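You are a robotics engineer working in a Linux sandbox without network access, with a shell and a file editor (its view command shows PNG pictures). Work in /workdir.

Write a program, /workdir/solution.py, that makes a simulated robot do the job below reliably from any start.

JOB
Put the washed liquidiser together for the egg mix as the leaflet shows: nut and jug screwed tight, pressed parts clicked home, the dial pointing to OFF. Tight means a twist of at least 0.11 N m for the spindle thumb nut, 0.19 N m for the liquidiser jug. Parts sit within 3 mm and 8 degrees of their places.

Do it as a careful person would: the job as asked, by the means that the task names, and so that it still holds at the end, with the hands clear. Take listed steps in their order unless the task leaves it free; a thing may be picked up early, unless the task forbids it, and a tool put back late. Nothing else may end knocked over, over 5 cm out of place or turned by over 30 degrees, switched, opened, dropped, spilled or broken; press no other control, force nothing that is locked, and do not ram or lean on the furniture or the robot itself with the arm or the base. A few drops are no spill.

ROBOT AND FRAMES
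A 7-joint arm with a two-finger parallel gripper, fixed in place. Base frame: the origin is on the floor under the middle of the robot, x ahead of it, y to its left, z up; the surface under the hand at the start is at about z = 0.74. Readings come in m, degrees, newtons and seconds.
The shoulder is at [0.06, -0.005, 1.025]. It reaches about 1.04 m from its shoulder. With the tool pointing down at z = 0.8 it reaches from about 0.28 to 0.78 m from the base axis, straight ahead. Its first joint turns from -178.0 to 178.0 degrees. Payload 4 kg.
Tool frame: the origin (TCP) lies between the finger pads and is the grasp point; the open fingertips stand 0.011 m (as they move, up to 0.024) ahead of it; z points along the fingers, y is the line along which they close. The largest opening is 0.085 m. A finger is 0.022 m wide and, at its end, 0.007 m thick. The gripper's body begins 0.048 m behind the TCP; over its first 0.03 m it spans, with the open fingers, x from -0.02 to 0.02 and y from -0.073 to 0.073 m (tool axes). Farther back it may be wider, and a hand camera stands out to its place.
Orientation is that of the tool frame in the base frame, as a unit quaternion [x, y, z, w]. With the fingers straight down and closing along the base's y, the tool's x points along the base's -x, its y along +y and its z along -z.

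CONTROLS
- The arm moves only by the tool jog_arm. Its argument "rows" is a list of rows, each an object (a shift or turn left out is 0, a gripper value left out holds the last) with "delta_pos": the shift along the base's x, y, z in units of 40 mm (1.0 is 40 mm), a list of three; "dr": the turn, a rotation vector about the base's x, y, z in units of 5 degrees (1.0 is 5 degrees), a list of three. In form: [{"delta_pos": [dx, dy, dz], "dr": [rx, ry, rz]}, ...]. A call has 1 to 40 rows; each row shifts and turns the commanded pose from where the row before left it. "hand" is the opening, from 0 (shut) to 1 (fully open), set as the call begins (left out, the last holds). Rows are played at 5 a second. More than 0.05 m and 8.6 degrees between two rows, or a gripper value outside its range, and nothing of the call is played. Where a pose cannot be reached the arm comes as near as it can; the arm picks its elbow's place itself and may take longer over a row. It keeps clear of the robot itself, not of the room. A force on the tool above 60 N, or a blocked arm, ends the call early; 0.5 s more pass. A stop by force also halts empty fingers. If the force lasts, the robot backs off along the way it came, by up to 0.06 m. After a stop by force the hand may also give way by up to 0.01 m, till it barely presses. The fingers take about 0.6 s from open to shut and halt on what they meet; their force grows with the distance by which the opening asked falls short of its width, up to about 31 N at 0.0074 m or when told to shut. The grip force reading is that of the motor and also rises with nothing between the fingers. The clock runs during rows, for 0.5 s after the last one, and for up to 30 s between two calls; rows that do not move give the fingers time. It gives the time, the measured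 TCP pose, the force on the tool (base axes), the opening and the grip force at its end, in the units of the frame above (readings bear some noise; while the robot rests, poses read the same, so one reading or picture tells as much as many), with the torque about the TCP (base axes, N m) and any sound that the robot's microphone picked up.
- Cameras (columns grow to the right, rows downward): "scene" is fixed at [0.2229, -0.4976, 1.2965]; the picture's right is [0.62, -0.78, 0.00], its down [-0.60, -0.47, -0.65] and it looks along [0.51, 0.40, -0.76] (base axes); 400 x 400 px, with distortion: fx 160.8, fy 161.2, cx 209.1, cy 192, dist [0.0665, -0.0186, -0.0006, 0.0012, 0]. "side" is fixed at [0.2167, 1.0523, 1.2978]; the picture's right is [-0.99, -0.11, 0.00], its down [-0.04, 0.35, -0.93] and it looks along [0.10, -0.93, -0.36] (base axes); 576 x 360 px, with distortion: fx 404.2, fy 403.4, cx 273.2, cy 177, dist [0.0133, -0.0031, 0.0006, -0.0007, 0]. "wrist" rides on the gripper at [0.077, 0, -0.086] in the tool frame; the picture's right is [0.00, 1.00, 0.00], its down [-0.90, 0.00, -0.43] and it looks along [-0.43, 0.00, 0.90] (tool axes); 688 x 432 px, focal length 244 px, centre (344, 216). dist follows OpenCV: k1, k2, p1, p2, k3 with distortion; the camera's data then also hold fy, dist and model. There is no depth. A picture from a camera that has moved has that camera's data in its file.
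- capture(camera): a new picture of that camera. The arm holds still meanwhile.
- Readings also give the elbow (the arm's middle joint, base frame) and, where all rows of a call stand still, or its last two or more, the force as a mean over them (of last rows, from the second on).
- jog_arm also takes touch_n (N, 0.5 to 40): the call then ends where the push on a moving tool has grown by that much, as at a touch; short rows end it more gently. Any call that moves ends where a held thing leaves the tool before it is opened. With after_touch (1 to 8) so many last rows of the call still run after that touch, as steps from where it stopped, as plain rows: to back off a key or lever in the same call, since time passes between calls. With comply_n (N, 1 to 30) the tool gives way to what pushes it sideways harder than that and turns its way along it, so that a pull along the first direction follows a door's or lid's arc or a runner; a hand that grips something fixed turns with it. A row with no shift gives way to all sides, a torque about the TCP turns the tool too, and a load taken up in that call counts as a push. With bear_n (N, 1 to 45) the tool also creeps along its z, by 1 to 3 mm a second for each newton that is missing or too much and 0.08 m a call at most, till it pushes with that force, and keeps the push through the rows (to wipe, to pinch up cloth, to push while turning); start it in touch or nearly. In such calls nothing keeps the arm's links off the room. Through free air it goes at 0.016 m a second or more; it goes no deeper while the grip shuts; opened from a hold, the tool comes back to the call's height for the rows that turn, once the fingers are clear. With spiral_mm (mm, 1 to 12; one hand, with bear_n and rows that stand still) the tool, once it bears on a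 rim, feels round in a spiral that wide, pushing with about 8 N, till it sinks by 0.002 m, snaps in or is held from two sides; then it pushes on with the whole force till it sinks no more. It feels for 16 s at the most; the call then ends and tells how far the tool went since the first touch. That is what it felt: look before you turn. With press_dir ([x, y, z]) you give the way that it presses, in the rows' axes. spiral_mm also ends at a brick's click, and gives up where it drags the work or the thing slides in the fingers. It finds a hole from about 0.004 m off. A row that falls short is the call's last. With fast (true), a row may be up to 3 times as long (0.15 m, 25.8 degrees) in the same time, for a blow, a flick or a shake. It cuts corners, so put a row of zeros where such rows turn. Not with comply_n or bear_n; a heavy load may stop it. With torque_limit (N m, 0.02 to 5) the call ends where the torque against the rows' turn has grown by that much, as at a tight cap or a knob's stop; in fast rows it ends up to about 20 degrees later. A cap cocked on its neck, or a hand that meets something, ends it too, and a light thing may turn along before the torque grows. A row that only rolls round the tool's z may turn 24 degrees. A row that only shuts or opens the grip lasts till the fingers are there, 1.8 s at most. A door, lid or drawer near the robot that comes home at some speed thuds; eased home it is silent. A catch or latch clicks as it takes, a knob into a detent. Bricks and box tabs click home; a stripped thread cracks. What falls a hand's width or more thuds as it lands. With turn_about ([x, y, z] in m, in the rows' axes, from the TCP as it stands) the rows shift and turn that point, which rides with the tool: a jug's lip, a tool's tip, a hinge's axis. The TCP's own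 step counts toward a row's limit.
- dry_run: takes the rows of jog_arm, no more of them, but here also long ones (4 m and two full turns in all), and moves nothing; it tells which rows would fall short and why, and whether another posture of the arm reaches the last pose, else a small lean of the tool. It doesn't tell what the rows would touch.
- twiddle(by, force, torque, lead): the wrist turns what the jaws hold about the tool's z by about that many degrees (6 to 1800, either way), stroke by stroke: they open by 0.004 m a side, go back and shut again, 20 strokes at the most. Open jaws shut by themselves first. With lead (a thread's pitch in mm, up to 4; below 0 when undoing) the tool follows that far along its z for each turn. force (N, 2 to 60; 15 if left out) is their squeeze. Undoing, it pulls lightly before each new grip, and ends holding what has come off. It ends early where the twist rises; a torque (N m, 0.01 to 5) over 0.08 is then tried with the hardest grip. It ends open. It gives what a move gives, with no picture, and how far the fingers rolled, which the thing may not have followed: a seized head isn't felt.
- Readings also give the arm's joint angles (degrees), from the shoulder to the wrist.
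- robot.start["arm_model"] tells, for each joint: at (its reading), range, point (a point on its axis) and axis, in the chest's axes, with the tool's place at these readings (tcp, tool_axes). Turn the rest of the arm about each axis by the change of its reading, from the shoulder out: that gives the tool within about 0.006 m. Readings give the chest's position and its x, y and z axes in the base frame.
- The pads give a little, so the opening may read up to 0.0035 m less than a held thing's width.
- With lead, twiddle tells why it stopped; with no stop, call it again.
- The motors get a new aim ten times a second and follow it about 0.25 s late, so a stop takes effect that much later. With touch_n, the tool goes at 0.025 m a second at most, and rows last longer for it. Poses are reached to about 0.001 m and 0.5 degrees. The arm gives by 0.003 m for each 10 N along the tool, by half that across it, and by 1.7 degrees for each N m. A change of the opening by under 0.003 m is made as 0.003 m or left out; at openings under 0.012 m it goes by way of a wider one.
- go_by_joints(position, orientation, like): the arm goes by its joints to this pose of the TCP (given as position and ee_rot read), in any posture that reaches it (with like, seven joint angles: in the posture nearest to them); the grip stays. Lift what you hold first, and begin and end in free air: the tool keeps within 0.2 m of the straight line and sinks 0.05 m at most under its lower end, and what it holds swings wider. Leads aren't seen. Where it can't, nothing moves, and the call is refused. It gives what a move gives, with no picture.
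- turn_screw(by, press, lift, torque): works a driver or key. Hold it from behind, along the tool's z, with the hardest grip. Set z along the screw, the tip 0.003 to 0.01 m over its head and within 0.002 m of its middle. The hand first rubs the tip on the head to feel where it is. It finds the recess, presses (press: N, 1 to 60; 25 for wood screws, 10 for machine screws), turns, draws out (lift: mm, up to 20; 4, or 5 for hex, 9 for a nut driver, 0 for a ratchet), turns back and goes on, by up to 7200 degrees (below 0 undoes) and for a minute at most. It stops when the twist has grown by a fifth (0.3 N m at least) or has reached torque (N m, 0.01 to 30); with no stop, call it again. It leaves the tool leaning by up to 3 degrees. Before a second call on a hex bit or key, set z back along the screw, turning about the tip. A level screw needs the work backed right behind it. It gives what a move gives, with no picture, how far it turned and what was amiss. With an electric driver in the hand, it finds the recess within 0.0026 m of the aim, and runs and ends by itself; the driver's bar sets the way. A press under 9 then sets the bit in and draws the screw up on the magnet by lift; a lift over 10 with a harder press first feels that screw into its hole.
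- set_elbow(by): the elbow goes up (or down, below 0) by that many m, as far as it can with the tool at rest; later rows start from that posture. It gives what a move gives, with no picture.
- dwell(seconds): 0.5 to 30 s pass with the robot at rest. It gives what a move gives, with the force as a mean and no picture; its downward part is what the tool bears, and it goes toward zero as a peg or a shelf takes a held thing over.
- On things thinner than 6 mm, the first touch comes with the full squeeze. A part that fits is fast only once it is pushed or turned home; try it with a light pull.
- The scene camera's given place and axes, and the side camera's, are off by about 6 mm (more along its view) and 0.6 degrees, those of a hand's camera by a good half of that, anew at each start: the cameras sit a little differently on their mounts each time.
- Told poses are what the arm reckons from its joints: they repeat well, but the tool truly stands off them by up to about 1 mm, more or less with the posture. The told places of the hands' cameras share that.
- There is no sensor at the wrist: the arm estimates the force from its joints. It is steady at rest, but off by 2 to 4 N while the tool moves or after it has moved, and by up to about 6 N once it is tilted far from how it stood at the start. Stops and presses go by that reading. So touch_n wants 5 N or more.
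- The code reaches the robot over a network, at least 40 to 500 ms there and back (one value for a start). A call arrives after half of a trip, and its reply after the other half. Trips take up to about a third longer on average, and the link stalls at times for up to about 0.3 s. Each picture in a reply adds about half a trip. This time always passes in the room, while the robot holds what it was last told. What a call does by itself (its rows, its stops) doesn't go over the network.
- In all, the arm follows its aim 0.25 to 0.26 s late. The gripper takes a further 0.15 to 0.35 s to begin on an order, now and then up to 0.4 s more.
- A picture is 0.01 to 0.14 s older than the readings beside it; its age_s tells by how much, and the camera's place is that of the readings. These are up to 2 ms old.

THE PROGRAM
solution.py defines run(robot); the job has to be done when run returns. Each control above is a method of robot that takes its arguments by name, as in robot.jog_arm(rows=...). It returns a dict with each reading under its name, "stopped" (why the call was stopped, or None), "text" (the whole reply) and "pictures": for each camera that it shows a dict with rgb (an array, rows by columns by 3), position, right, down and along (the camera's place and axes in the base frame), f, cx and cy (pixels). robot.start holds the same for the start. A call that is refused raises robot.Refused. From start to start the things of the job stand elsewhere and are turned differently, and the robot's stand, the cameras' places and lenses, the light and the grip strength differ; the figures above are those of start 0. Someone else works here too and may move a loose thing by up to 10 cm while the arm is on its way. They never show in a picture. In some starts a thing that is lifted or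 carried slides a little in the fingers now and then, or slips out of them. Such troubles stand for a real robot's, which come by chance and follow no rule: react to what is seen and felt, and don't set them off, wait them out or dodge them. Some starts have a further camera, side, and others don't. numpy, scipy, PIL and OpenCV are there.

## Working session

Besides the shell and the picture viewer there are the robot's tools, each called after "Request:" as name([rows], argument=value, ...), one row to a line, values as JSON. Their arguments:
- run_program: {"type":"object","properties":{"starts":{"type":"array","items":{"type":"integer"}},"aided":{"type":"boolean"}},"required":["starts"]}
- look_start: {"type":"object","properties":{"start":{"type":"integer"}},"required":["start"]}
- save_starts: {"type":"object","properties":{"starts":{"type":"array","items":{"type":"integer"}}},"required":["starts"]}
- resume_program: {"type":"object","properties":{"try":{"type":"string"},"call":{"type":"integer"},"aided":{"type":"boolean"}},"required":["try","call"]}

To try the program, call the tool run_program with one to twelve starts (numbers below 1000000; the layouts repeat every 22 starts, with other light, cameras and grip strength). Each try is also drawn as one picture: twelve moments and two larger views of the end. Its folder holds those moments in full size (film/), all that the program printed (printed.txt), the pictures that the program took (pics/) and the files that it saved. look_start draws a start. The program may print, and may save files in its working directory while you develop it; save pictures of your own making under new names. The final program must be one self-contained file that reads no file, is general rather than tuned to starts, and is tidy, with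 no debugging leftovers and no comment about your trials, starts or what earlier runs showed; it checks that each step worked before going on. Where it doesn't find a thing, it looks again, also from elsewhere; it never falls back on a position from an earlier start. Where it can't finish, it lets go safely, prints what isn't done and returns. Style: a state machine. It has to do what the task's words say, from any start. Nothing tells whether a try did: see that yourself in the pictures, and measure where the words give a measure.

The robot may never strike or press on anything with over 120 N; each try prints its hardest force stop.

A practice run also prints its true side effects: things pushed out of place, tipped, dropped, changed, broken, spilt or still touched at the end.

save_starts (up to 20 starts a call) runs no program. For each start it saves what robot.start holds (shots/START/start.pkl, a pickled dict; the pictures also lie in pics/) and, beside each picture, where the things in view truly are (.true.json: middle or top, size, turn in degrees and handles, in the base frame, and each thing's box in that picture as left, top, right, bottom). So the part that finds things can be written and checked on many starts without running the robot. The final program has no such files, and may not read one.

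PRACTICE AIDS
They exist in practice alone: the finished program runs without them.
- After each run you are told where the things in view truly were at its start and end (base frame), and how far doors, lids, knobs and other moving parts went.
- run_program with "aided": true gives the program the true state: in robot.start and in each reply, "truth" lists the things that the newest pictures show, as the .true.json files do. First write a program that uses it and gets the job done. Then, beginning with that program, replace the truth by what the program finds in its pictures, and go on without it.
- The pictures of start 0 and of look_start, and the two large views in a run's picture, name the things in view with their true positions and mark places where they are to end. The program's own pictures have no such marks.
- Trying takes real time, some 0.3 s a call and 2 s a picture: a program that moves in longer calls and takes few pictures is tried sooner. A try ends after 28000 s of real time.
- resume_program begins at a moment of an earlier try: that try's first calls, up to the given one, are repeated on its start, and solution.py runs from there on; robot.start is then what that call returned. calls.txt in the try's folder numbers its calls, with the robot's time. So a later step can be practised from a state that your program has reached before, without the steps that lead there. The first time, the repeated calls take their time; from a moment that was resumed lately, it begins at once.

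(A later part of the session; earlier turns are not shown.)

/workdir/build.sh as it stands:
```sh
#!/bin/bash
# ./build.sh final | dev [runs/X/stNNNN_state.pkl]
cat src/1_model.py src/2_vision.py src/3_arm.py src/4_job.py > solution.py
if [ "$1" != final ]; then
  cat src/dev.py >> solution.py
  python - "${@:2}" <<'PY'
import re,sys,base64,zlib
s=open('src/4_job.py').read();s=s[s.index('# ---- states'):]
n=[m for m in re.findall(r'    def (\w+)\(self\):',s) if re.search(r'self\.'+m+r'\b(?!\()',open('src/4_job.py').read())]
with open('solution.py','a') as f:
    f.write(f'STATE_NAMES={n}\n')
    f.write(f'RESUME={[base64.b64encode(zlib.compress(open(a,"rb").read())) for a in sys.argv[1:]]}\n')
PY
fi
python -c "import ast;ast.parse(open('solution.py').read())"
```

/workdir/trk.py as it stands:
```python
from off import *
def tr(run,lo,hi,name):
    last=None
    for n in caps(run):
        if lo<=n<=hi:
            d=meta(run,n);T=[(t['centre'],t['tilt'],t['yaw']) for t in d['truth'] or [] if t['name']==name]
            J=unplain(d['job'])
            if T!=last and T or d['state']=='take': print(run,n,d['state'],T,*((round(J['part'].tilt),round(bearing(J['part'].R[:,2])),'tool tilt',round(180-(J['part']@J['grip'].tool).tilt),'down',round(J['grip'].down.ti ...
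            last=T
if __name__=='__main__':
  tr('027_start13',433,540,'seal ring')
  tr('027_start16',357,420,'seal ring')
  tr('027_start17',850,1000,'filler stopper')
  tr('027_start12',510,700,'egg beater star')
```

```bash
cd /workdir && ./build.sh dev && echo "TIP=60;Job.ATTEMPTS=7;Job.SEARCHES=2" >> solution.py
```

```text
(no output)
```

Request:
run_program(starts=[14,17,2,6,8,21], aided=true)

```text
start 14: the program ran to its end; ended at 483 s after 139 calls; force stops 0; side effects: none; picture: runs/039_start14/film.png
truly, at the start (base frame, m): liquidiser base middle [0.451, 0.031, 0.798], turned -103.0 degrees; jug collar middle [0.608, 0.197, 0.765], turned -109.0 degrees; seal ring middle [0.651, 0.339, 0.744], turned 68.0 degrees; frothing disc middle [0.531, 0.428, 0.746], turned 20.0 degrees; egg beater star middle [0.418, 0.272, 0.746], turned -176.0 degrees; drive gear middle [0.674, -0.085, 0.746], turned -49.0 degrees; rubber buffer middle [0.639, 0.051, 0.746], turned 97.0 degrees; rubber buffer middle [0.374, -0.092, 0.746], turned 1.0 degrees; rubber buffer middle [0.633, -0.024, 0.746], turned -156.0 degrees; rubber buffer middle [0.566, 0.329, 0.746], turned 51.0 degrees; spindle thumb nut middle [0.49, -0.16, 0.748], turned 120.0 degrees; liquidiser jug middle [0.608, -0.228, 0.806], turned 84.0 degrees; jug lid middle [0.459, -0.376, 0.754], turned -164.0 degrees; filler stopper middle [0.743, -0.121, 0.752], turned 95.0 degrees; speed dial middle [0.432, -0.212, 0.749], turned 141.0 degrees; pulse button middle [0.387, -0.283, 0.747], turned -113.0 degrees
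truly, at the end (base frame, m): liquidiser base middle [0.451, 0.031, 0.798], turned -103.0 degrees; jug collar middle [0.608, 0.197, 0.765], turned -109.0 degrees; seal ring middle [0.651, 0.339, 0.744], turned 68.0 degrees; frothing disc middle [0.531, 0.428, 0.746], turned 20.0 degrees; egg beater star middle [0.418, 0.272, 0.746], turned -176.0 degrees; drive gear middle [0.674, -0.085, 0.746], turned -49.0 degrees; rubber buffer middle [0.639, 0.051, 0.746], turned 97.0 degrees; rubber buffer middle [0.374, -0.092, 0.746], turned 1.0 degrees; rubber buffer middle [0.633, -0.024, 0.746], turned -156.0 degrees; spindle thumb nut middle [0.49, -0.16, 0.748], turned 120.0 degrees; liquidiser jug middle [0.595, -0.187, 0.806], turned -164.0 degrees; jug lid middle [0.459, -0.376, 0.754], turned -164.0 degrees; filler stopper middle [0.743, -0.121, 0.752], turned 95.0 degrees; speed dial middle [0.432, -0.212, 0.749], turned 141.0 degrees

start 17: the program ran to its end; ended at 246 s after 63 calls; force stops 0; side effects: none; picture: runs/039_start17/film.png
truly, at the start (base frame, m): liquidiser base middle [0.428, -0.494, 0.798], turned 47.0 degrees; jug collar middle [0.595, -0.442, 0.765], turned -70.0 degrees; seal ring middle [0.613, -0.02, 0.744], turned -151.0 degrees; frothing disc middle [0.791, -0.31, 0.746], turned -50.0 degrees; egg beater star middle [0.529, -0.19, 0.746], turned -158.0 degrees; drive gear middle [0.661, -0.313, 0.746], turned -47.0 degrees; rubber buffer middle [0.367, -0.369, 0.746], turned 180.0 degrees; rubber buffer middle [0.467, -0.344, 0.746], turned -49.0 degrees; rubber buffer middle [0.721, -0.072, 0.746], turned 47.0 degrees; rubber buffer middle [0.496, -0.362, 0.746], turned 179.0 degrees; spindle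 thumb nut middle [0.728, -0.403, 0.748], turned 52.0 degrees; liquidiser jug middle [0.268, -0.62, 0.806], turned 28.0 degrees; jug lid middle [0.138, -0.461, 0.754], turned 64.0 degrees; filler stopper middle [0.172, -0.57, 0.752], turned -58.0 degrees; speed dial middle [0.39, -0.27, 0.749], turned -122.0 degrees; pulse button middle [0.276, -0.357, 0.747], turned 123.0 degrees
truly, at the end (base frame, m): liquidiser base middle [0.428, -0.494, 0.798], turned 47.0 degrees; jug collar middle [0.595, -0.442, 0.765], turned -70.0 degrees; seal ring middle [0.613, -0.02, 0.744], turned -151.0 degrees; frothing disc middle [0.791, -0.31, 0.746], turned -50.0 degrees; egg beater star middle [0.529, -0.19, 0.746], turned -158.0 degrees; drive gear middle [0.661, -0.313, 0.746], turned -47.0 degrees; rubber buffer middle [0.721, -0.072, 0.746], turned 47.0 degrees; spindle thumb nut middle [0.728, -0.403, 0.748], turned 52.0 degrees; liquidiser jug middle [0.203, -0.752, 0.775], turned 118.0 degrees; jug lid middle [0.138, -0.461, 0.754], turned 64.0 degrees; filler stopper middle [0.172, -0.57, 0.752], turned -58.0 degrees; speed dial middle [0.39, -0.27, 0.749], turned -122.0 degrees; pulse button middle [0.276, -0.357, 0.747], turned 123.0 degrees; teal iron lid middle [-0.083, -1.022, 0.755], turned -141.0 degrees
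Stopped: the liquidiser jug is out of reach. Not fitted: pulse button, speed dial, rubber buffer, rubber buffer, rubber buffer, rubber buffer, drive gear, jug collar, seal ring, frothing disc, egg beater star, spindle thumb nut, liquidiser jug, jug lid, filler stopper.

start 2: the program ran to its end; ended at 394 s after 103 calls; force stops 0; side effects: none; picture: runs/039_start2/film.png
truly, at the start (base frame, m): liquidiser base middle [0.645, -0.177, 0.798], turned -98.0 degrees; jug collar middle [0.6, 0.165, 0.765], turned 44.0 degrees; seal ring middle [0.609, 0.322, 0.744], turned 107.0 degrees; frothing disc middle [0.594, 0.037, 0.746], turned 39.0 degrees; egg beater star middle [0.68, 0.417, 0.746], turned 62.0 degrees; drive gear middle [0.712, -0.045, 0.746], turned -129.0 degrees; rubber buffer middle [0.585, -0.042, 0.746], turned -148.0 degrees; rubber buffer middle [0.531, 0.305, 0.746], turned 178.0 degrees; rubber buffer middle [0.724, 0.141, 0.746], turned -177.0 degrees; spindle thumb nut middle [0.783, 0.325, 0.748], turned -159.0 degrees; liquidiser jug middle [0.704, -0.345, 0.806], turned -94.0 degrees; jug lid middle [0.435, -0.57, 0.754], turned 165.0 degrees; filler stopper middle [0.838, -0.183, 0.752], turned 32.0 degrees; speed dial middle [0.437, -0.272, 0.749], turned 73.0 degrees; pulse button middle [0.384, -0.321, 0.747], turned 104.0 degrees
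truly, at the end (base frame, m): liquidiser base middle [0.645, -0.177, 0.798], turned -98.0 degrees; jug collar middle [0.6, 0.165, 0.765], turned 44.0 degrees; seal ring middle [0.609, 0.322, 0.744], turned 107.0 degrees; frothing disc middle [0.594, 0.037, 0.746], turned 39.0 degrees; egg beater star middle [0.68, 0.417, 0.746], turned 62.0 degrees; drive gear middle [0.712, -0.045, 0.746], turned -129.0 degrees; rubber buffer middle [0.585, -0.042, 0.746], turned -148.0 degrees; rubber buffer middle [0.531, 0.305, 0.746], turned 178.0 degrees; spindle thumb nut middle [0.783, 0.325, 0.748], turned -159.0 degrees; liquidiser jug middle [0.479, -0.417, 0.806], turned -123.0 degrees; jug lid middle [0.435, -0.57, 0.754], turned 165.0 degrees; filler stopper middle [0.838, -0.183, 0.752], turned 32.0 degrees; speed dial middle [0.437, -0.272, 0.749], turned 73.0 degrees; pulse button middle [0.384, -0.321, 0.747], turned 104.0 degrees

start 6: the program ran to its end; ended at 234 s after 80 calls; force stops 0; side effects: none; picture: runs/039_start6/film.png
truly, at the start (base frame, m): liquidiser base middle [0.571, 0.088, 0.798], turned -10.0 degrees; jug collar middle [0.667, 0.329, 0.765], turned -45.0 degrees; seal ring middle [0.4, 0.23, 0.744], turned 42.0 degrees; frothing disc middle [0.518, 0.456, 0.746], turned 146.0 degrees; egg beater star middle [0.609, 0.585, 0.746], turned 13.0 degrees; rubber buffer middle [0.325, 0.337, 0.746], turned 144.0 degrees; rubber buffer middle [0.35, 0.373, 0.746], turned -111.0 degrees; rubber buffer middle [0.721, 0.463, 0.746], turned -117.0 degrees; rubber buffer middle [0.466, 0.239, 0.746], turned 98.0 degrees; spindle thumb nut middle [0.411, 0.377, 0.748], turned 177.0 degrees; liquidiser jug middle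 [0.644, -0.202, 0.806], turned 6.0 degrees; jug lid middle [0.479, -0.281, 0.754], turned -111.0 degrees; filler stopper middle [0.581, -0.11, 0.752], turned -170.0 degrees; speed dial middle [0.448, -0.067, 0.749], turned 47.0 degrees; pulse button middle [0.693, -0.338, 0.747], turned 76.0 degrees
truly, at the end (base frame, m): liquidiser base middle [0.571, 0.088, 0.798], turned -10.0 degrees; jug collar middle [0.667, 0.329, 0.765], turned -45.0 degrees; seal ring middle [0.4, 0.23, 0.744], turned 42.0 degrees; frothing disc middle [0.518, 0.456, 0.746], turned 146.0 degrees; egg beater star middle [0.609, 0.585, 0.746], turned 13.0 degrees; drive gear middle [0.711, 0.04, 0.746], turned 26.0 degrees; spindle thumb nut middle [0.411, 0.377, 0.748], turned 177.0 degrees; liquidiser jug middle [0.6, -0.237, 0.806], turned -122.0 degrees; jug lid middle [0.479, -0.281, 0.754], turned -111.0 degrees; filler stopper middle [0.581, -0.11, 0.752], turned -170.0 degrees; speed dial middle [0.448, -0.067, 0.749], turned 47.0 degrees; pulse button middle [0.728, -0.378, 0.747], turned 93.0 degrees

start 8: the program ran to its end; ended at 560 s after 121 calls; force stops 0; side effects: none; picture: runs/039_start8/film.png
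truly, at the start (base frame, m): liquidiser base middle [0.683, 0.047, 0.798], turned 15.0 degrees; jug collar middle [0.496, 0.006, 0.765], turned 99.0 degrees; seal ring middle [0.527, 0.441, 0.744], turned -122.0 degrees; frothing disc middle [0.587, 0.288, 0.746], turned -104.0 degrees; egg beater star middle [0.68, 0.354, 0.746], turned 32.0 degrees; drive gear middle [0.431, 0.376, 0.746], turned -38.0 degrees; rubber buffer middle [0.409, 0.052, 0.746], turned 128.0 degrees; rubber buffer middle [0.512, 0.284, 0.746], turned -108.0 degrees; rubber buffer middle [0.353, 0.074, 0.746], turned -103.0 degrees; rubber buffer middle [0.715, 0.419, 0.746], turned -156.0 degrees; spindle thumb nut middle [0.308, 0.231, 0.748], turned -47.0 degrees; liquidiser jug middle [0.745, -0.188, 0.806], turned -37.0 degrees; jug lid middle [0.473, -0.286, 0.754], turned 75.0 degrees; filler stopper middle [0.492, -0.127, 0.752], turned 22.0 degrees; speed dial middle [0.562, 0.146, 0.749], turned 1.0 degrees; pulse button middle [0.566, -0.42, 0.747], turned 97.0 degrees
truly, at the end (base frame, m): liquidiser base middle [0.683, 0.047, 0.798], turned 15.0 degrees; jug collar middle [0.496, 0.006, 0.765], turned 99.0 degrees; seal ring middle [0.527, 0.441, 0.744], turned -122.0 degrees; frothing disc middle [0.587, 0.288, 0.746], turned -104.0 degrees; rubber buffer middle [0.512, 0.284, 0.746], turned -108.0 degrees; spindle thumb nut middle [0.308, 0.231, 0.748], turned -47.0 degrees; liquidiser jug middle [0.556, -0.191, 0.775], turned 44.0 degrees; jug lid middle [0.473, -0.287, 0.754], turned 75.0 degrees; filler stopper middle [0.461, -0.086, 0.752], turned -40.0 degrees; speed dial middle [0.562, 0.146, 0.749], turned 1.0 degrees; pulse button middle [0.566, -0.42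, 0.747], turned 97.0 degrees
Stopped: no place was free for the liquidiser jug. Not fitted: pulse button, speed dial, rubber buffer, rubber buffer, rubber buffer, rubber buffer, drive gear, jug collar, seal ring, frothing disc, egg beater star, spindle thumb nut, liquidiser jug, jug lid, filler stopper.

start 21: the program ran to its end; ended at 275 s after 105 calls; force stops 0; side effects: none; picture: runs/039_start21/film.png
truly, at the start (base frame, m): liquidiser base middle [0.425, 0.104, 0.798], turned 47.0 degrees; jug collar middle [0.629, 0.192, 0.765], turned -87.0 degrees; seal ring middle [0.634, 0.381, 0.744], turned 37.0 degrees; frothing disc middle [0.43, 0.32, 0.746], turned 28.0 degrees; egg beater star middle [0.715, 0.207, 0.746], turned 79.0 degrees; drive gear middle [0.557, 0.379, 0.746], turned -64.0 degrees; rubber buffer middle [0.668, -0.015, 0.746], turned 124.0 degrees; rubber buffer middle [0.676, 0.304, 0.746], turned 23.0 degrees; rubber buffer middle [0.643, 0.302, 0.746], turned 109.0 degrees; rubber buffer middle [0.436, 0.411, 0.746], turned 120.0 degrees; spindle thumb nut middle [0.659, 0.073, 0.748], turned 166.0 degrees; liquidiser jug middle [0.784, -0.19, 0.806], turned -50.0 degrees; jug lid middle [0.497, -0.278, 0.754], turned -93.0 degrees; filler stopper middle [0.604, -0.131, 0.752], turned -85.0 degrees; speed dial middle [0.594, -0.225, 0.749], turned -39.0 degrees; pulse button middle [0.362, -0.105, 0.747], turned -52.0 degrees
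truly, at the end (base frame, m): liquidiser base middle [0.425, 0.104, 0.798], turned 47.0 degrees; jug collar middle [0.629, 0.192, 0.765], turned -87.0 degrees; seal ring middle [0.634, 0.381, 0.744], turned 37.0 degrees; frothing disc middle [0.43, 0.32, 0.746], turned 28.0 degrees; egg beater star middle [0.715, 0.207, 0.746], turned 79.0 degrees; drive gear middle [0.557, 0.379, 0.746], turned -64.0 degrees; rubber buffer middle [0.668, -0.015, 0.746], turned 124.0 degrees; rubber buffer middle [0.676, 0.304, 0.746], turned 23.0 degrees; spindle thumb nut middle [0.659, 0.073, 0.748], turned 166.0 degrees; liquidiser jug middle [0.845, -0.133, 0.775], turned -45.0 degrees; jug lid middle [0.497, -0.278, 0.754], turned -93.0 degrees; filler stopper middle [0.604, -0.131, 0.752], turned -85.0 degrees; speed dial middle [0.594, -0.225, 0.749], turned -39.0 degrees; leaflet middle [0.895, 0.19, 0.873], turned -91.0 degrees
Stopped: the liquidiser jug was not found. Not fitted: pulse button, speed dial, rubber buffer, rubber buffer, rubber buffer, rubber buffer, drive gear, jug collar, seal ring, frothing disc, egg beater star, spindle thumb nut, liquidiser jug, jug lid, filler stopper.
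```

```bash
cd /workdir && python sm.py 039 | cut -c1-200; sed -n '/STATE take/,$p' runs/039_start8/log.txt | grep -v "jog {} \|go_" | cut -c1-170 | head -50;  python -c "
from trk import *
tr('039_start8',40,130,'liquidiser jug')
tr('039_start8',40,130,'filler stopper')
"
```

```text
039_start14  @0:SB jug@45:llSlat<PUT87>lalatt<PUT125>la
     . 106 jog {'touch_n': 12} t 385.1 [0.6436, -0.3503, 0.8582] out of reach, approached as far as the arm can: row 3 (row 3: joint 4 at its end (1 is at the shoulder); short by 0.023 m and 2.0 degre
     END 0 None real 919
039_start17  @0:SB jug@45:llala<BACK62>
     END 0 the liquidiser jug is out of reach real 539
039_start2  @0:SB jug@45:llat<PUT66>lat<PUT89>la
     END 0 None real 732
039_start21  @0:SB jug@45:llSllSll<BACK104>
     END 0 the liquidiser jug was not found real 552
039_start6  @0:SB jug@45:llat<PUT66>la
     END 0 None real 562
039_start8  @0:SB jug@45:llat<PUT66><PUT75><BACK80><PUT80><PUT89><PUT98><BACK107><PUT107><LOWER116><BACK120>
     . 80 jog {} t 313.8 [0.6186, -0.1771, 1.0128] out of reach, approached as far as the arm can: row 5 (row 5: joint 6 at its end (1 is at the shoulder); short by 0.034 m and 0.0 degrees)
     END 0 no place was free for the liquidiser jug real 1099
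STATE take jug call 63 real 345 cpu 101 turned 0
     . 65 jog {'hand': 0.0} t 202.9 [0.8006, -0.2058, 0.7947] F [-0.2, -0.5, 1.1] w 0.0581 27.5 j [-30, 76, -14, 27, -17, 70, 80]
STATE put_down jug call 66 real 348 cpu 101 turned 0
     . 70 jog {'touch_n': 12} t 254.1 [0.6201, -0.182, 0.8801] F [-1.0, -1.9, -3.5] w 0.0568 25.0 j [4, 44, 12, 81, 26, 54, -97] stopped in row 5: touch
     . 74 jog {'touch_n': 12} t 263.0 [0.5784, -0.1686, 1.0471] F [-1.4, -0.7, -2.9] w 0.0568 24.4 j [-19, 19, -1, 86, 0, 56, 0]
STATE put_down jug call 75 real 567 cpu 172 turned 0
     . 79 jog {'touch_n': 12} t 311.4 [0.6201, -0.1785, 0.8799] F [1.1, -1.3, -4.1] w 0.0568 25.2 j [-30, 63, -7, 39, -15, 97, 136] stopped in row 5: touch
STATE back_off jug call 80 real 664 cpu 231 turned 0
STATE put_down jug call 80 real 664 cpu 231 turned 0
     . 84 jog {'touch_n': 12} t 366.7 [0.6203, -0.1807, 0.8767] F [-1.5, -2.5, -2.3] w 0.0568 24.7 j [2, 55, 13, 59, 18, 78, -115] stopped in row 5: touch
     . 88 jog {'touch_n': 12} t 377.2 [0.5777, -0.1684, 1.0465] F [1.5, -1.5, -3.5] w 0.0568 25.4 j [-19, 19, -1, 86, 0, 55, 0]
STATE put_down jug call 89 real 776 cpu 293 turned 0
     . 93 jog {'touch_n': 12} t 422.9 [0.6, -0.1316, 0.8752] F [-1.2, -0.8, -4.1] w 0.0568 24.8 j [8, 42, 10, 86, 29, 55, -105] stopped in row 5: touch
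     . 97 jog {'touch_n': 12} t 432.0 [0.5547, -0.1211, 1.0467] F [-0.8, 1.2, -3.3] w 0.0568 24.7 j [-16, 16, -2, 90, 1, 56, -1]
STATE put_down jug call 98 real 889 cpu 369 turned 0
     . 102 jog {'touch_n': 12} t 477.7 [0.6202, -0.1807, 0.8739] F [-1.2, -2.3, -3.9] w 0.0568 25.4 j [4, 45, 13, 81, 26, 54, -98] stopped in row 5: touch
     . 106 jog {'touch_n': 12} t 486.6 [0.5787, -0.1681, 1.0473] F [1.7, 0.0, -2.2] w 0.0568 25.1 j [-20, 19, -2, 86, 1, 55, 0]
STATE back_off jug call 107 real 988 cpu 435 turned 0
STATE put_down jug call 107 real 988 cpu 435 turned 0
     . 111 jog {'touch_n': 12} t 532.7 [0.6098, -0.2318, 0.873] F [-2.2, -2.2, -3.3] w 0.0568 25.1 j [-2, 49, 12, 72, 24, 63, -104] stopped in row 5: touch
     . 115 jog {'touch_n': 12} t 542.2 [0.5706, -0.2152, 1.0469] F [-0.6, -1.2, -2.5] w 0.0568 24.9 j [-24, 20, -1, 85, 1, 55, 0]
STATE lower jug call 116 real 1090 cpu 505 turned 0
     . 117 jog {'touch_n': 7} t 554.6 [0.571, -0.2152, 0.8865] F [-1.4, -1.9, -0.3] w 0.0568 25.2 j [-23, 31, -1, 101, 1, 29, -1]
     . 118 jog {'touch_n': 7} t 556.0 [0.5702, -0.2149, 0.8834] F [-2.3, 0.1, 1.3] w 0.0568 25.4 j [-23, 31, -1, 101, 1, 28, -1] stopped in row 4: touch
     . 119 jog {'hand': 0.894} t 557.3 [0.5699, -0.2148, 0.8833] F [-1.2, -0.2, 0.4] w 0.0766 0.1 j [-23, 31, -1, 101, 1, 28, 0]
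STATE back_off jug call 120 real 1099 cpu 505 turned 0
STATE report jug call 121 real 1099 cpu 505 turned 0
END 0 no place was free for the liquidiser jug real 1099
039_start8 52 locate [([0.832, -0.149, 0.775], 86, 135.0)]
039_start8 64 take [([0.832, -0.149, 0.775], 86, 135.0)] 85 48 tool tilt 30 down 85 0.058
039_start8 75 put_down [([0.609, -0.163, 0.976], 147, 101.0)]
039_start8 89 put_down [([0.611, -0.165, 0.977], 143, 100.0)]
039_start8 98 put_down [([0.586, -0.114, 0.977], 145, 105.0)]
039_start8 107 put_down [([0.613, -0.165, 0.979], 142, 100.0)]
039_start8 116 put_down [([0.606, -0.215, 0.979], 141, 94.0)]
039_start8 52 locate [([0.492, -0.127, 0.752], 0, 22.0)]
039_start8 64 take [([0.492, -0.127, 0.752], 0, 22.0)] 85 48 tool tilt 30 down 85 0.058
```

```bash
cd /workdir && sed -n '1,117p;262,308p;383,400p' src/1_model.py
```

```text
"""Puts the liquidiser together in the order of its leaflet.

The wrist camera finds the parts and is calibrated on the liquidiser's base. A state machine
then takes the parts one by one, lines each up with its seat, fastens it and checks the result.
Lengths are in metres and angles in degrees.
"""
from collections import Counter
from dataclasses import dataclass
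from functools import cached_property
from itertools import product

import cv2
import numpy as np
from scipy import ndimage
from scipy.optimize import least_squares
from scipy.spatial.transform import Rotation

MM = 0.001
X, Y, Z = np.eye(3)
FLAT = X + Y
TABLE = 0.74


# ---------------------------------------------------------------------------- geometry

def sin(angle):
    return np.sin(np.radians(angle))


def cos(angle):
    return np.cos(np.radians(angle))


def wrap(angle, period=360):
    return (angle + period / 2) % period - period / 2


def bearing(vector):
    return np.degrees(np.arctan2(vector[..., 1], vector[..., 0]))


def span(vector):
    """Length in plan view."""
    return np.hypot(vector[..., 0], vector[..., 1])


def turn(axis, angle):
    return Rotation.from_rotvec(np.radians(angle) * axis).as_matrix()


def rotation_vector(matrix):
    return Rotation.from_matrix(matrix).as_rotvec(degrees=True)


def circle(radius, height=0.0, count=48):
    angles = np.arange(count) * 360 / count
    return np.c_[radius * cos(angles), radius * sin(angles), np.full(count, height)]


def sample(image, pixels):
    """The image's values at these pixels, interpolated; zero outside it."""
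    flat = np.clip(pixels, -9, 9999).reshape(-1, pixels.shape[-2], 2).astype(np.float32)
    return cv2.remap(image, flat, None, cv2.INTER_LINEAR).reshape(pixels.shape[:-1] + image.shape[2:])


def corners(box):
    return np.array(list(product(*box)))


class Pose:
    """A position p with the axes R; `@` applies it to another pose or to points."""

    def __init__(self, p, R=np.eye(3)):
        self.p, self.R = np.asarray(p, float), R

    def __matmul__(self, other):
        if isinstance(other, Pose):
            return Pose(self.p + self.R @ other.p, self.R @ other.R)
        return self.p + np.asarray(other) @ self.R.T

    def inverse(self):
        return Pose(-self.p @ self.R, self.R.T)

    def moved(self, shift):
        return Pose(self.p + shift, self.R)

    def turned(self, angle, axis=Z):
        return Pose(self.p, turn(axis, angle) @ self.R)

    @property
    def yaw(self):
        return bearing(self.R[:, 0])

    @property
    def tilt(self):
        return np.degrees(np.arctan2(span(self.R[:, 2]), self.R[2, 2]))


# ---------------------------------------------------------------------------- the liquidiser

@dataclass(frozen=True, eq=False)
class Kind:
    """A kind of part. Its frame lies in the middle of its foot."""
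    name: str
    paint: str
    profile: tuple           # corners of its section: radius, height, radius, ... (mm)
    width: float = 0.0       # of the part where it is gripped
    grip_height: float = 0.0  # of the fingertips over its foot
    fastening: str = 'rest'
    travel: float = 0.001    # from the first touch down to its seat
    period: int = 0          # the turn after which it looks the same; 0 if it is round
    count: int = 1
    rests: tuple = ()        # the tilts at which it may lie after a fall

    @cached_property
    def rims(self):
        """The radius and height of each circular edge."""
                      for pose in lug_poses(kind) for y in sides]
    points, directions = map(np.vstack, zip(*edges))
    sight = eye - points
    sight /= np.linalg.norm(sight, axis=1, keepdims=True)
    probes = points + np.geomspace(0.5 * MM, 0.1, 40)[:, None, None] * sight
    hidden = sample(kind.section, np.stack([span(probes), probes[..., 2]], -1) * 10 / MM).any(0)
    return points[~hidden], directions[~hidden]


# ---------------------------------------------------------------------------- the gripper

WIDE_OPEN = 0.085
TILTS = range(-35, 56, 5)  # of the fingers, at which camera and wrist stay off the table


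def tip_ahead(opening):
    """How far the fingertips stand ahead of the TCP; they swing on links."""
    return np.sqrt(0.05715 ** 2 - (opening / 2 - 0.0052) ** 2) - 0.0327


def finger_boxes(opening):
    """Boxes round both fingers and their links, in the tool frame."""
    tip, gap = tip_ahead(opening), opening / 2
    sections = ((11, 7, 0, 6), (11, 10, 6, 18), (11, 13, 18, 38), (14, 26, 38, 55), (20, 42, 55, 72))
    return [((-x * MM, x * MM), (side * gap, side * min(gap + thick * MM, 0.073)),
             (tip - rear * MM, tip - front * MM))
            for x, thick, front, rear in sections for side in (-1, 1)
            ] + [((-0.02, 0.02), (-0.073, 0.073), (-0.078, -0.048))]


def hand_points(opening):
    """Points on the fingers, the palm, the wrist, the camera and its line of sight."""
    boxes = finger_boxes(opening) + [((-0.038, 0.038), (-0.07, 0.07), (-0.15, -0.078)),
                                     ((-0.058, 0.047), (-0.04, 0.04), (-0.31, -0.08)),
                                     ((0.04, 0.08), (-0.05, 0.05), (-0.19, -0.14)),
                                     ((0.05, 0.103), (-0.035, 0.035), (-0.13, -0.07))]
    points = [corners([np.linspace(*x, 5), np.linspace(*y, 3), z]) for x, y, z in boxes]
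    return np.vstack(points + [line((0.025, 0, -0.005), (0.077, 0, -0.086), 6)[0]])


def facing(heading, tilt=0.0, lean=0.0):
    """Tool axes with x along a heading: fingers down, tilted ahead and leaning sideways."""
    return turn(Z, heading) @ turn(X, lean) @ turn(Y, -tilt) @ np.diag([1.0, -1.0, -1.0])


@dataclass
class Grip:

def clearance(points, blocks):
    """Each point's distance from the nearest block; below zero inside one."""
    gaps = np.full(points.shape[:-1], 1.0)
    for top, half, rounding in blocks:
        local = top.inverse() @ points
        beyond = np.abs(local[..., :2]) - half + rounding
        aside = span(np.maximum(beyond, 0)) + np.minimum(beyond.max(-1), 0) - rounding
        gaps = np.minimum(gaps, np.maximum(aside, local[..., 2]))
    return gaps
```

```bash
cd /workdir && sed -n '1,/def find_painted/p' src/2_vision.py; awk 'length>118{print FILENAME": "FNR": "length}' src/[1-4]*.py
```

```text
# ---------------------------------------------------------------------------- vision

# Hues as (log red/green, log blue/green), counted from the hue of the table's wood.
PAINTS = {'wood': (0, 0), 'grey': (-0.34, 0.56), 'blue': (-0.7, 1.0), 'teal': (-1.1, 0.5),
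          'green': (-0.95, -0.08), 'yellow': (-0.25, -0.5), 'red': (0.45, 0.15)}
# How far a first guess at a part's place and turn may be off.
LEEWAY = {STAR: (3 * MM, 30), COLLAR: (3 * MM, 10), JUG: (12 * MM, 6)}


def hue_of(rgb):
    logs = np.log(rgb + 4)
    return logs[..., [0, 2]] - logs[..., [1]]


def hull(pixels):
    return cv2.convexHull(pixels.astype(np.float32))[:, 0]


def centroid(polygon):
    moments = cv2.moments(polygon)
    return np.array([moments['m10'], moments['m01']]) / max(moments['m00'], 1e-6)


def overlap(first, second):
    """Intersection over union of two convex polygons."""
    shared = cv2.intersectConvexConvex(first, second)[0]
    return shared / (cv2.contourArea(first) + cv2.contourArea(second) - shared)


@dataclass
class Optics:
    """What all views share and the program refines as it goes."""
    mount: Pose                # the camera's told pose on the tool
    error: Pose = Pose(0 * Z)  # its true pose in the told one
    wood: np.ndarray = None    # the table's colour


@dataclass(eq=False)
class Sighting:
    kind: Kind
    pose: Pose
    score: float

    @property
    def middle(self):
        return middle_of(self.kind, self.pose)


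def best_first(sightings):
    return sorted(sightings, key=lambda sighting: -sighting.score)


class View:
    """A picture of the wrist camera."""

    def __init__(self, picture, opening, optics):
        self.rgb = cv2.GaussianBlur(np.asarray(picture['rgb'], np.float32), (0, 0), 0.7)
        axes = np.array([picture[name] for name in ('right', 'down', 'along')]).T
        self.told = Pose(picture['position'], Rotation.from_matrix(axes).as_matrix())
        self.focal, self.middle = picture['f'], np.array([picture['cx'], picture['cy']]) - 0.5
        self.opening, self.optics = opening, optics

    @property
    def camera(self):
        return self.told @ self.optics.error

    @property
    def tool(self):
        return self.told @ self.optics.mount.inverse()

    def project(self, points):
        seen = self.camera.inverse() @ points
        return self.middle + self.focal * seen[..., :2] / np.maximum(seen[..., 2:], MM)

    def on_level(self, pixel, height):
        camera = self.camera
        ray = camera.R @ np.r_[(pixel - self.middle) / self.focal, 1]
        return camera.p + ray * (height - camera.p[2]) / min(ray[2], -0.01)

    def slant(self, point):
        """The angle from the vertical under which a point is seen."""
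        sight = self.camera.p - point
        return np.degrees(np.arctan2(span(sight), sight[..., 2]))

    def apart(self, first, second):
        """How far two poses lie apart across the line of sight."""
        sight = first.p - self.camera.p
        return np.linalg.norm(np.cross(second.p - first.p, sight)) / np.linalg.norm(sight)

    def unhidden(self, margin):
        """1 where the gripper, grown by a margin in pixels, is out of the way."""
        mask = np.ones(self.rgb.shape[:2], np.float32)
        for box in finger_boxes(self.opening):
            cv2.fillConvexPoly(mask, hull(self.project(self.tool @ corners(box))).astype(np.int32), 0)
        return cv2.erode(mask, np.ones((2 * margin + 1,) * 2), borderValue=0)

    @cached_property
    def hue(self):
        return hue_of(self.rgb) - hue_of(self.optics.wood)

    @cached_property
    def paints(self):
        """For each paint, the pixels that come nearest to it."""
        nearest = np.argmin([((self.hue - hue) ** 2).sum(2) for hue in np.float32(list(PAINTS.values()))], 0)
        return {'clear': self.greyness > 0.2} | {paint: nearest == index for index, paint in enumerate(PAINTS)}

    @cached_property
    def gradients(self):
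        """Of brightness and of two colour differences, along the columns and along the rows."""
        mix = np.float32([[0.3, 0.4, 0.3], [0.7, -0.7, 0], [-0.35, -0.35, 0.7]])
        weight = self.unhidden(3)[..., None] / (cv2.GaussianBlur(self.rgb, (0, 0), 5) + 12)
        return [(weight * cv2.Scharr(self.rgb, -1, *order, scale=1 / 32)) @ mix.T for order in ((1, 0), (0, 1))]

    def edges(self, kind, pose):
        """A part's visible edge points in the room, and their normals in the picture."""
        points, directions = edges_of(kind, pose.inverse() @ self.camera.p)
        along = self.project(pose @ (points + 0.1 * MM * directions)) - self.project(pose @ points)
        return pose @ points, along[:, ::-1] * (-1, 1) / (span(along)[:, None] + 1e-9)

    def contrast(self, kind, pixels, normals):
        """How clearly an edge with these normals shows at these pixels."""
        by_column, by_row = (sample(gradient, pixels) for gradient in self.gradients)
        across = by_column * normals[:, :1] + by_row * normals[:, 1:]
        along = by_row * normals[:, :1] - by_column * normals[:, 1:]
        if kind is BASE:  # black inside, cream outside
            across, along = np.maximum(across[..., :1], 0), along[..., :1]
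        return np.sqrt(np.linalg.norm(across, axis=-1) + 0.01) - np.sqrt(np.linalg.norm(along, axis=-1) + 0.01)

    def edge_contrast(self, kind, pose):
        points, normals = self.edges(kind, pose)
        return self.contrast(kind, self.project(points), normals)

    def align(self, kind, pose, reach, swing=0.0, axes=np.eye(3)):
        """Shifts a pose by up to reach along two axes, and turns it by up to swing, till the
        part's edges lie on those of the picture."""
        reach = np.broadcast_to(reach, 2)
        step = np.linalg.norm(pose @ (kind.height * Z) - self.camera.p) / self.focal
        for _ in range(3):
            points, normals = self.edges(kind, pose)
            angle_step = np.degrees(step / span(points - pose.p).max())
            ranges = [np.linspace(-r, r, 2 * int(np.ceil(r / s)) + 1)
                      for r, s in zip((*reach, swing), (step, step, angle_step))]
            shifts = corners(ranges[:2]) @ axes.T[:2]
            scores = np.array([
                self.contrast(kind, self.project((points - pose.p) @ turn(Z, angle).T + pose.p
                                                 + shifts[:, None]), normals).mean(1)
                for angle in ranges[2]])
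            best_angle, best_shift = np.unravel_index(scores.argmax(), scores.shape)
            pose = pose.moved(shifts[best_shift]).turned(ranges[2][best_angle])
            reach, swing, step = np.minimum(reach, step), min(swing, angle_step), step / 3
        return Sighting(kind, pose, scores.max())

    def blobs(self, paint, neck):
        """Convex outlines of the patches of a paint, each with the share of wood round it.
        Patches are parted where they are narrower than a neck, in pixels."""
        seen = self.unhidden(10) > 0
        mask = cv2.morphologyEx(np.uint8(self.paints[paint]), cv2.MORPH_OPEN,
                                cv2.getStructuringElement(cv2.MORPH_ELLIPSE, (neck, neck)))
        labels, _ = ndimage.label(mask & seen, np.ones((3, 3)))
        for index, box in enumerate(ndimage.find_objects(labels), 1):
            window = tuple(slice(max(side.start - 6, 0), side.stop + 6) for side in box)
            patch = labels[window] == index
            if not 14 <= patch.sum() <= 30000:
                continue
            distance = ndimage.distance_transform_edt(~patch)
            grown, around = distance < 2, (distance > 3) & (distance < 6)
            pixels = np.argwhere(patch)[:, ::-1] + (window[1].start, window[0].start)
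            outline = hull(np.vstack([hull(pixels) + 0.5 * side for side in circle(1, 0, 4)[:, :2]]))
            sound = seen[window][grown].all()
            if paint == 'clear':  # it may be partly hidden, but the wood has to show through
                red = np.log(self.rgb[window][..., 0] + 4)
                sound = np.mean(np.abs(red[patch] - np.median(red[around])) < 0.3) > 0.8
            elif paint == 'grey':  # the fringe of a blue part looks grey, too
                sound &= (patch.sum() >= 0.55 * cv2.contourArea(outline)
                          and self.paints['blue'][window][grown].sum() <= 0.15 * patch.sum())
            if sound:
                yield outline, self.paints['wood'][window][around].mean()

    def cover(self, kind, outline, pose):
        """Slides a pose on its level till the part covers an outline, and rates the match."""
        points, height = hull_points(kind), middle_of(kind, pose)[2]
        for _ in range(3):
            drawn = hull(self.project(pose @ points))
            pose = pose.moved(self.on_level(centroid(outline), height) - self.on_level(centroid(drawn), height))
        return Sighting(kind, pose, overlap(outline, hull(self.project(pose @ points))))

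    def find_painted(self, paint, fallen=(), level=TABLE):
```

```bash
cd /workdir && ls runs | tail -3 && grep -n "by_neck = self.kind\|rests=(51\|for way in (0 \* Z" src/*.py
./build.sh dev && tail -n 2 solution.py | cut -c1-200
```

```text
039_start21
039_start6
039_start8
src/1_model.py:156:           0.004, 0.107, 'screw', 0.0045, period=360, rests=(51, 85))
src/4_job.py:225:        reached = [all(self.arm.reaches(tool.moved(headroom * way)) for way in (0 * Z, Z, -tool.R[:, 2]))
src/4_job.py:480:        by_neck = self.kind is JUG and self.grip.width > JUG.width  # from there its rim is out of view
STATE_NAMES=['begin', 'survey', 'find_base', 'choose', 'locate', 'search_base', 'inspect', 'approach', 'take', 'put_down', 'lost', 'line_up', 'follow_base', 'insert', 'press', 'screw_nut', 'regrip_nut
RESUME=[]
```

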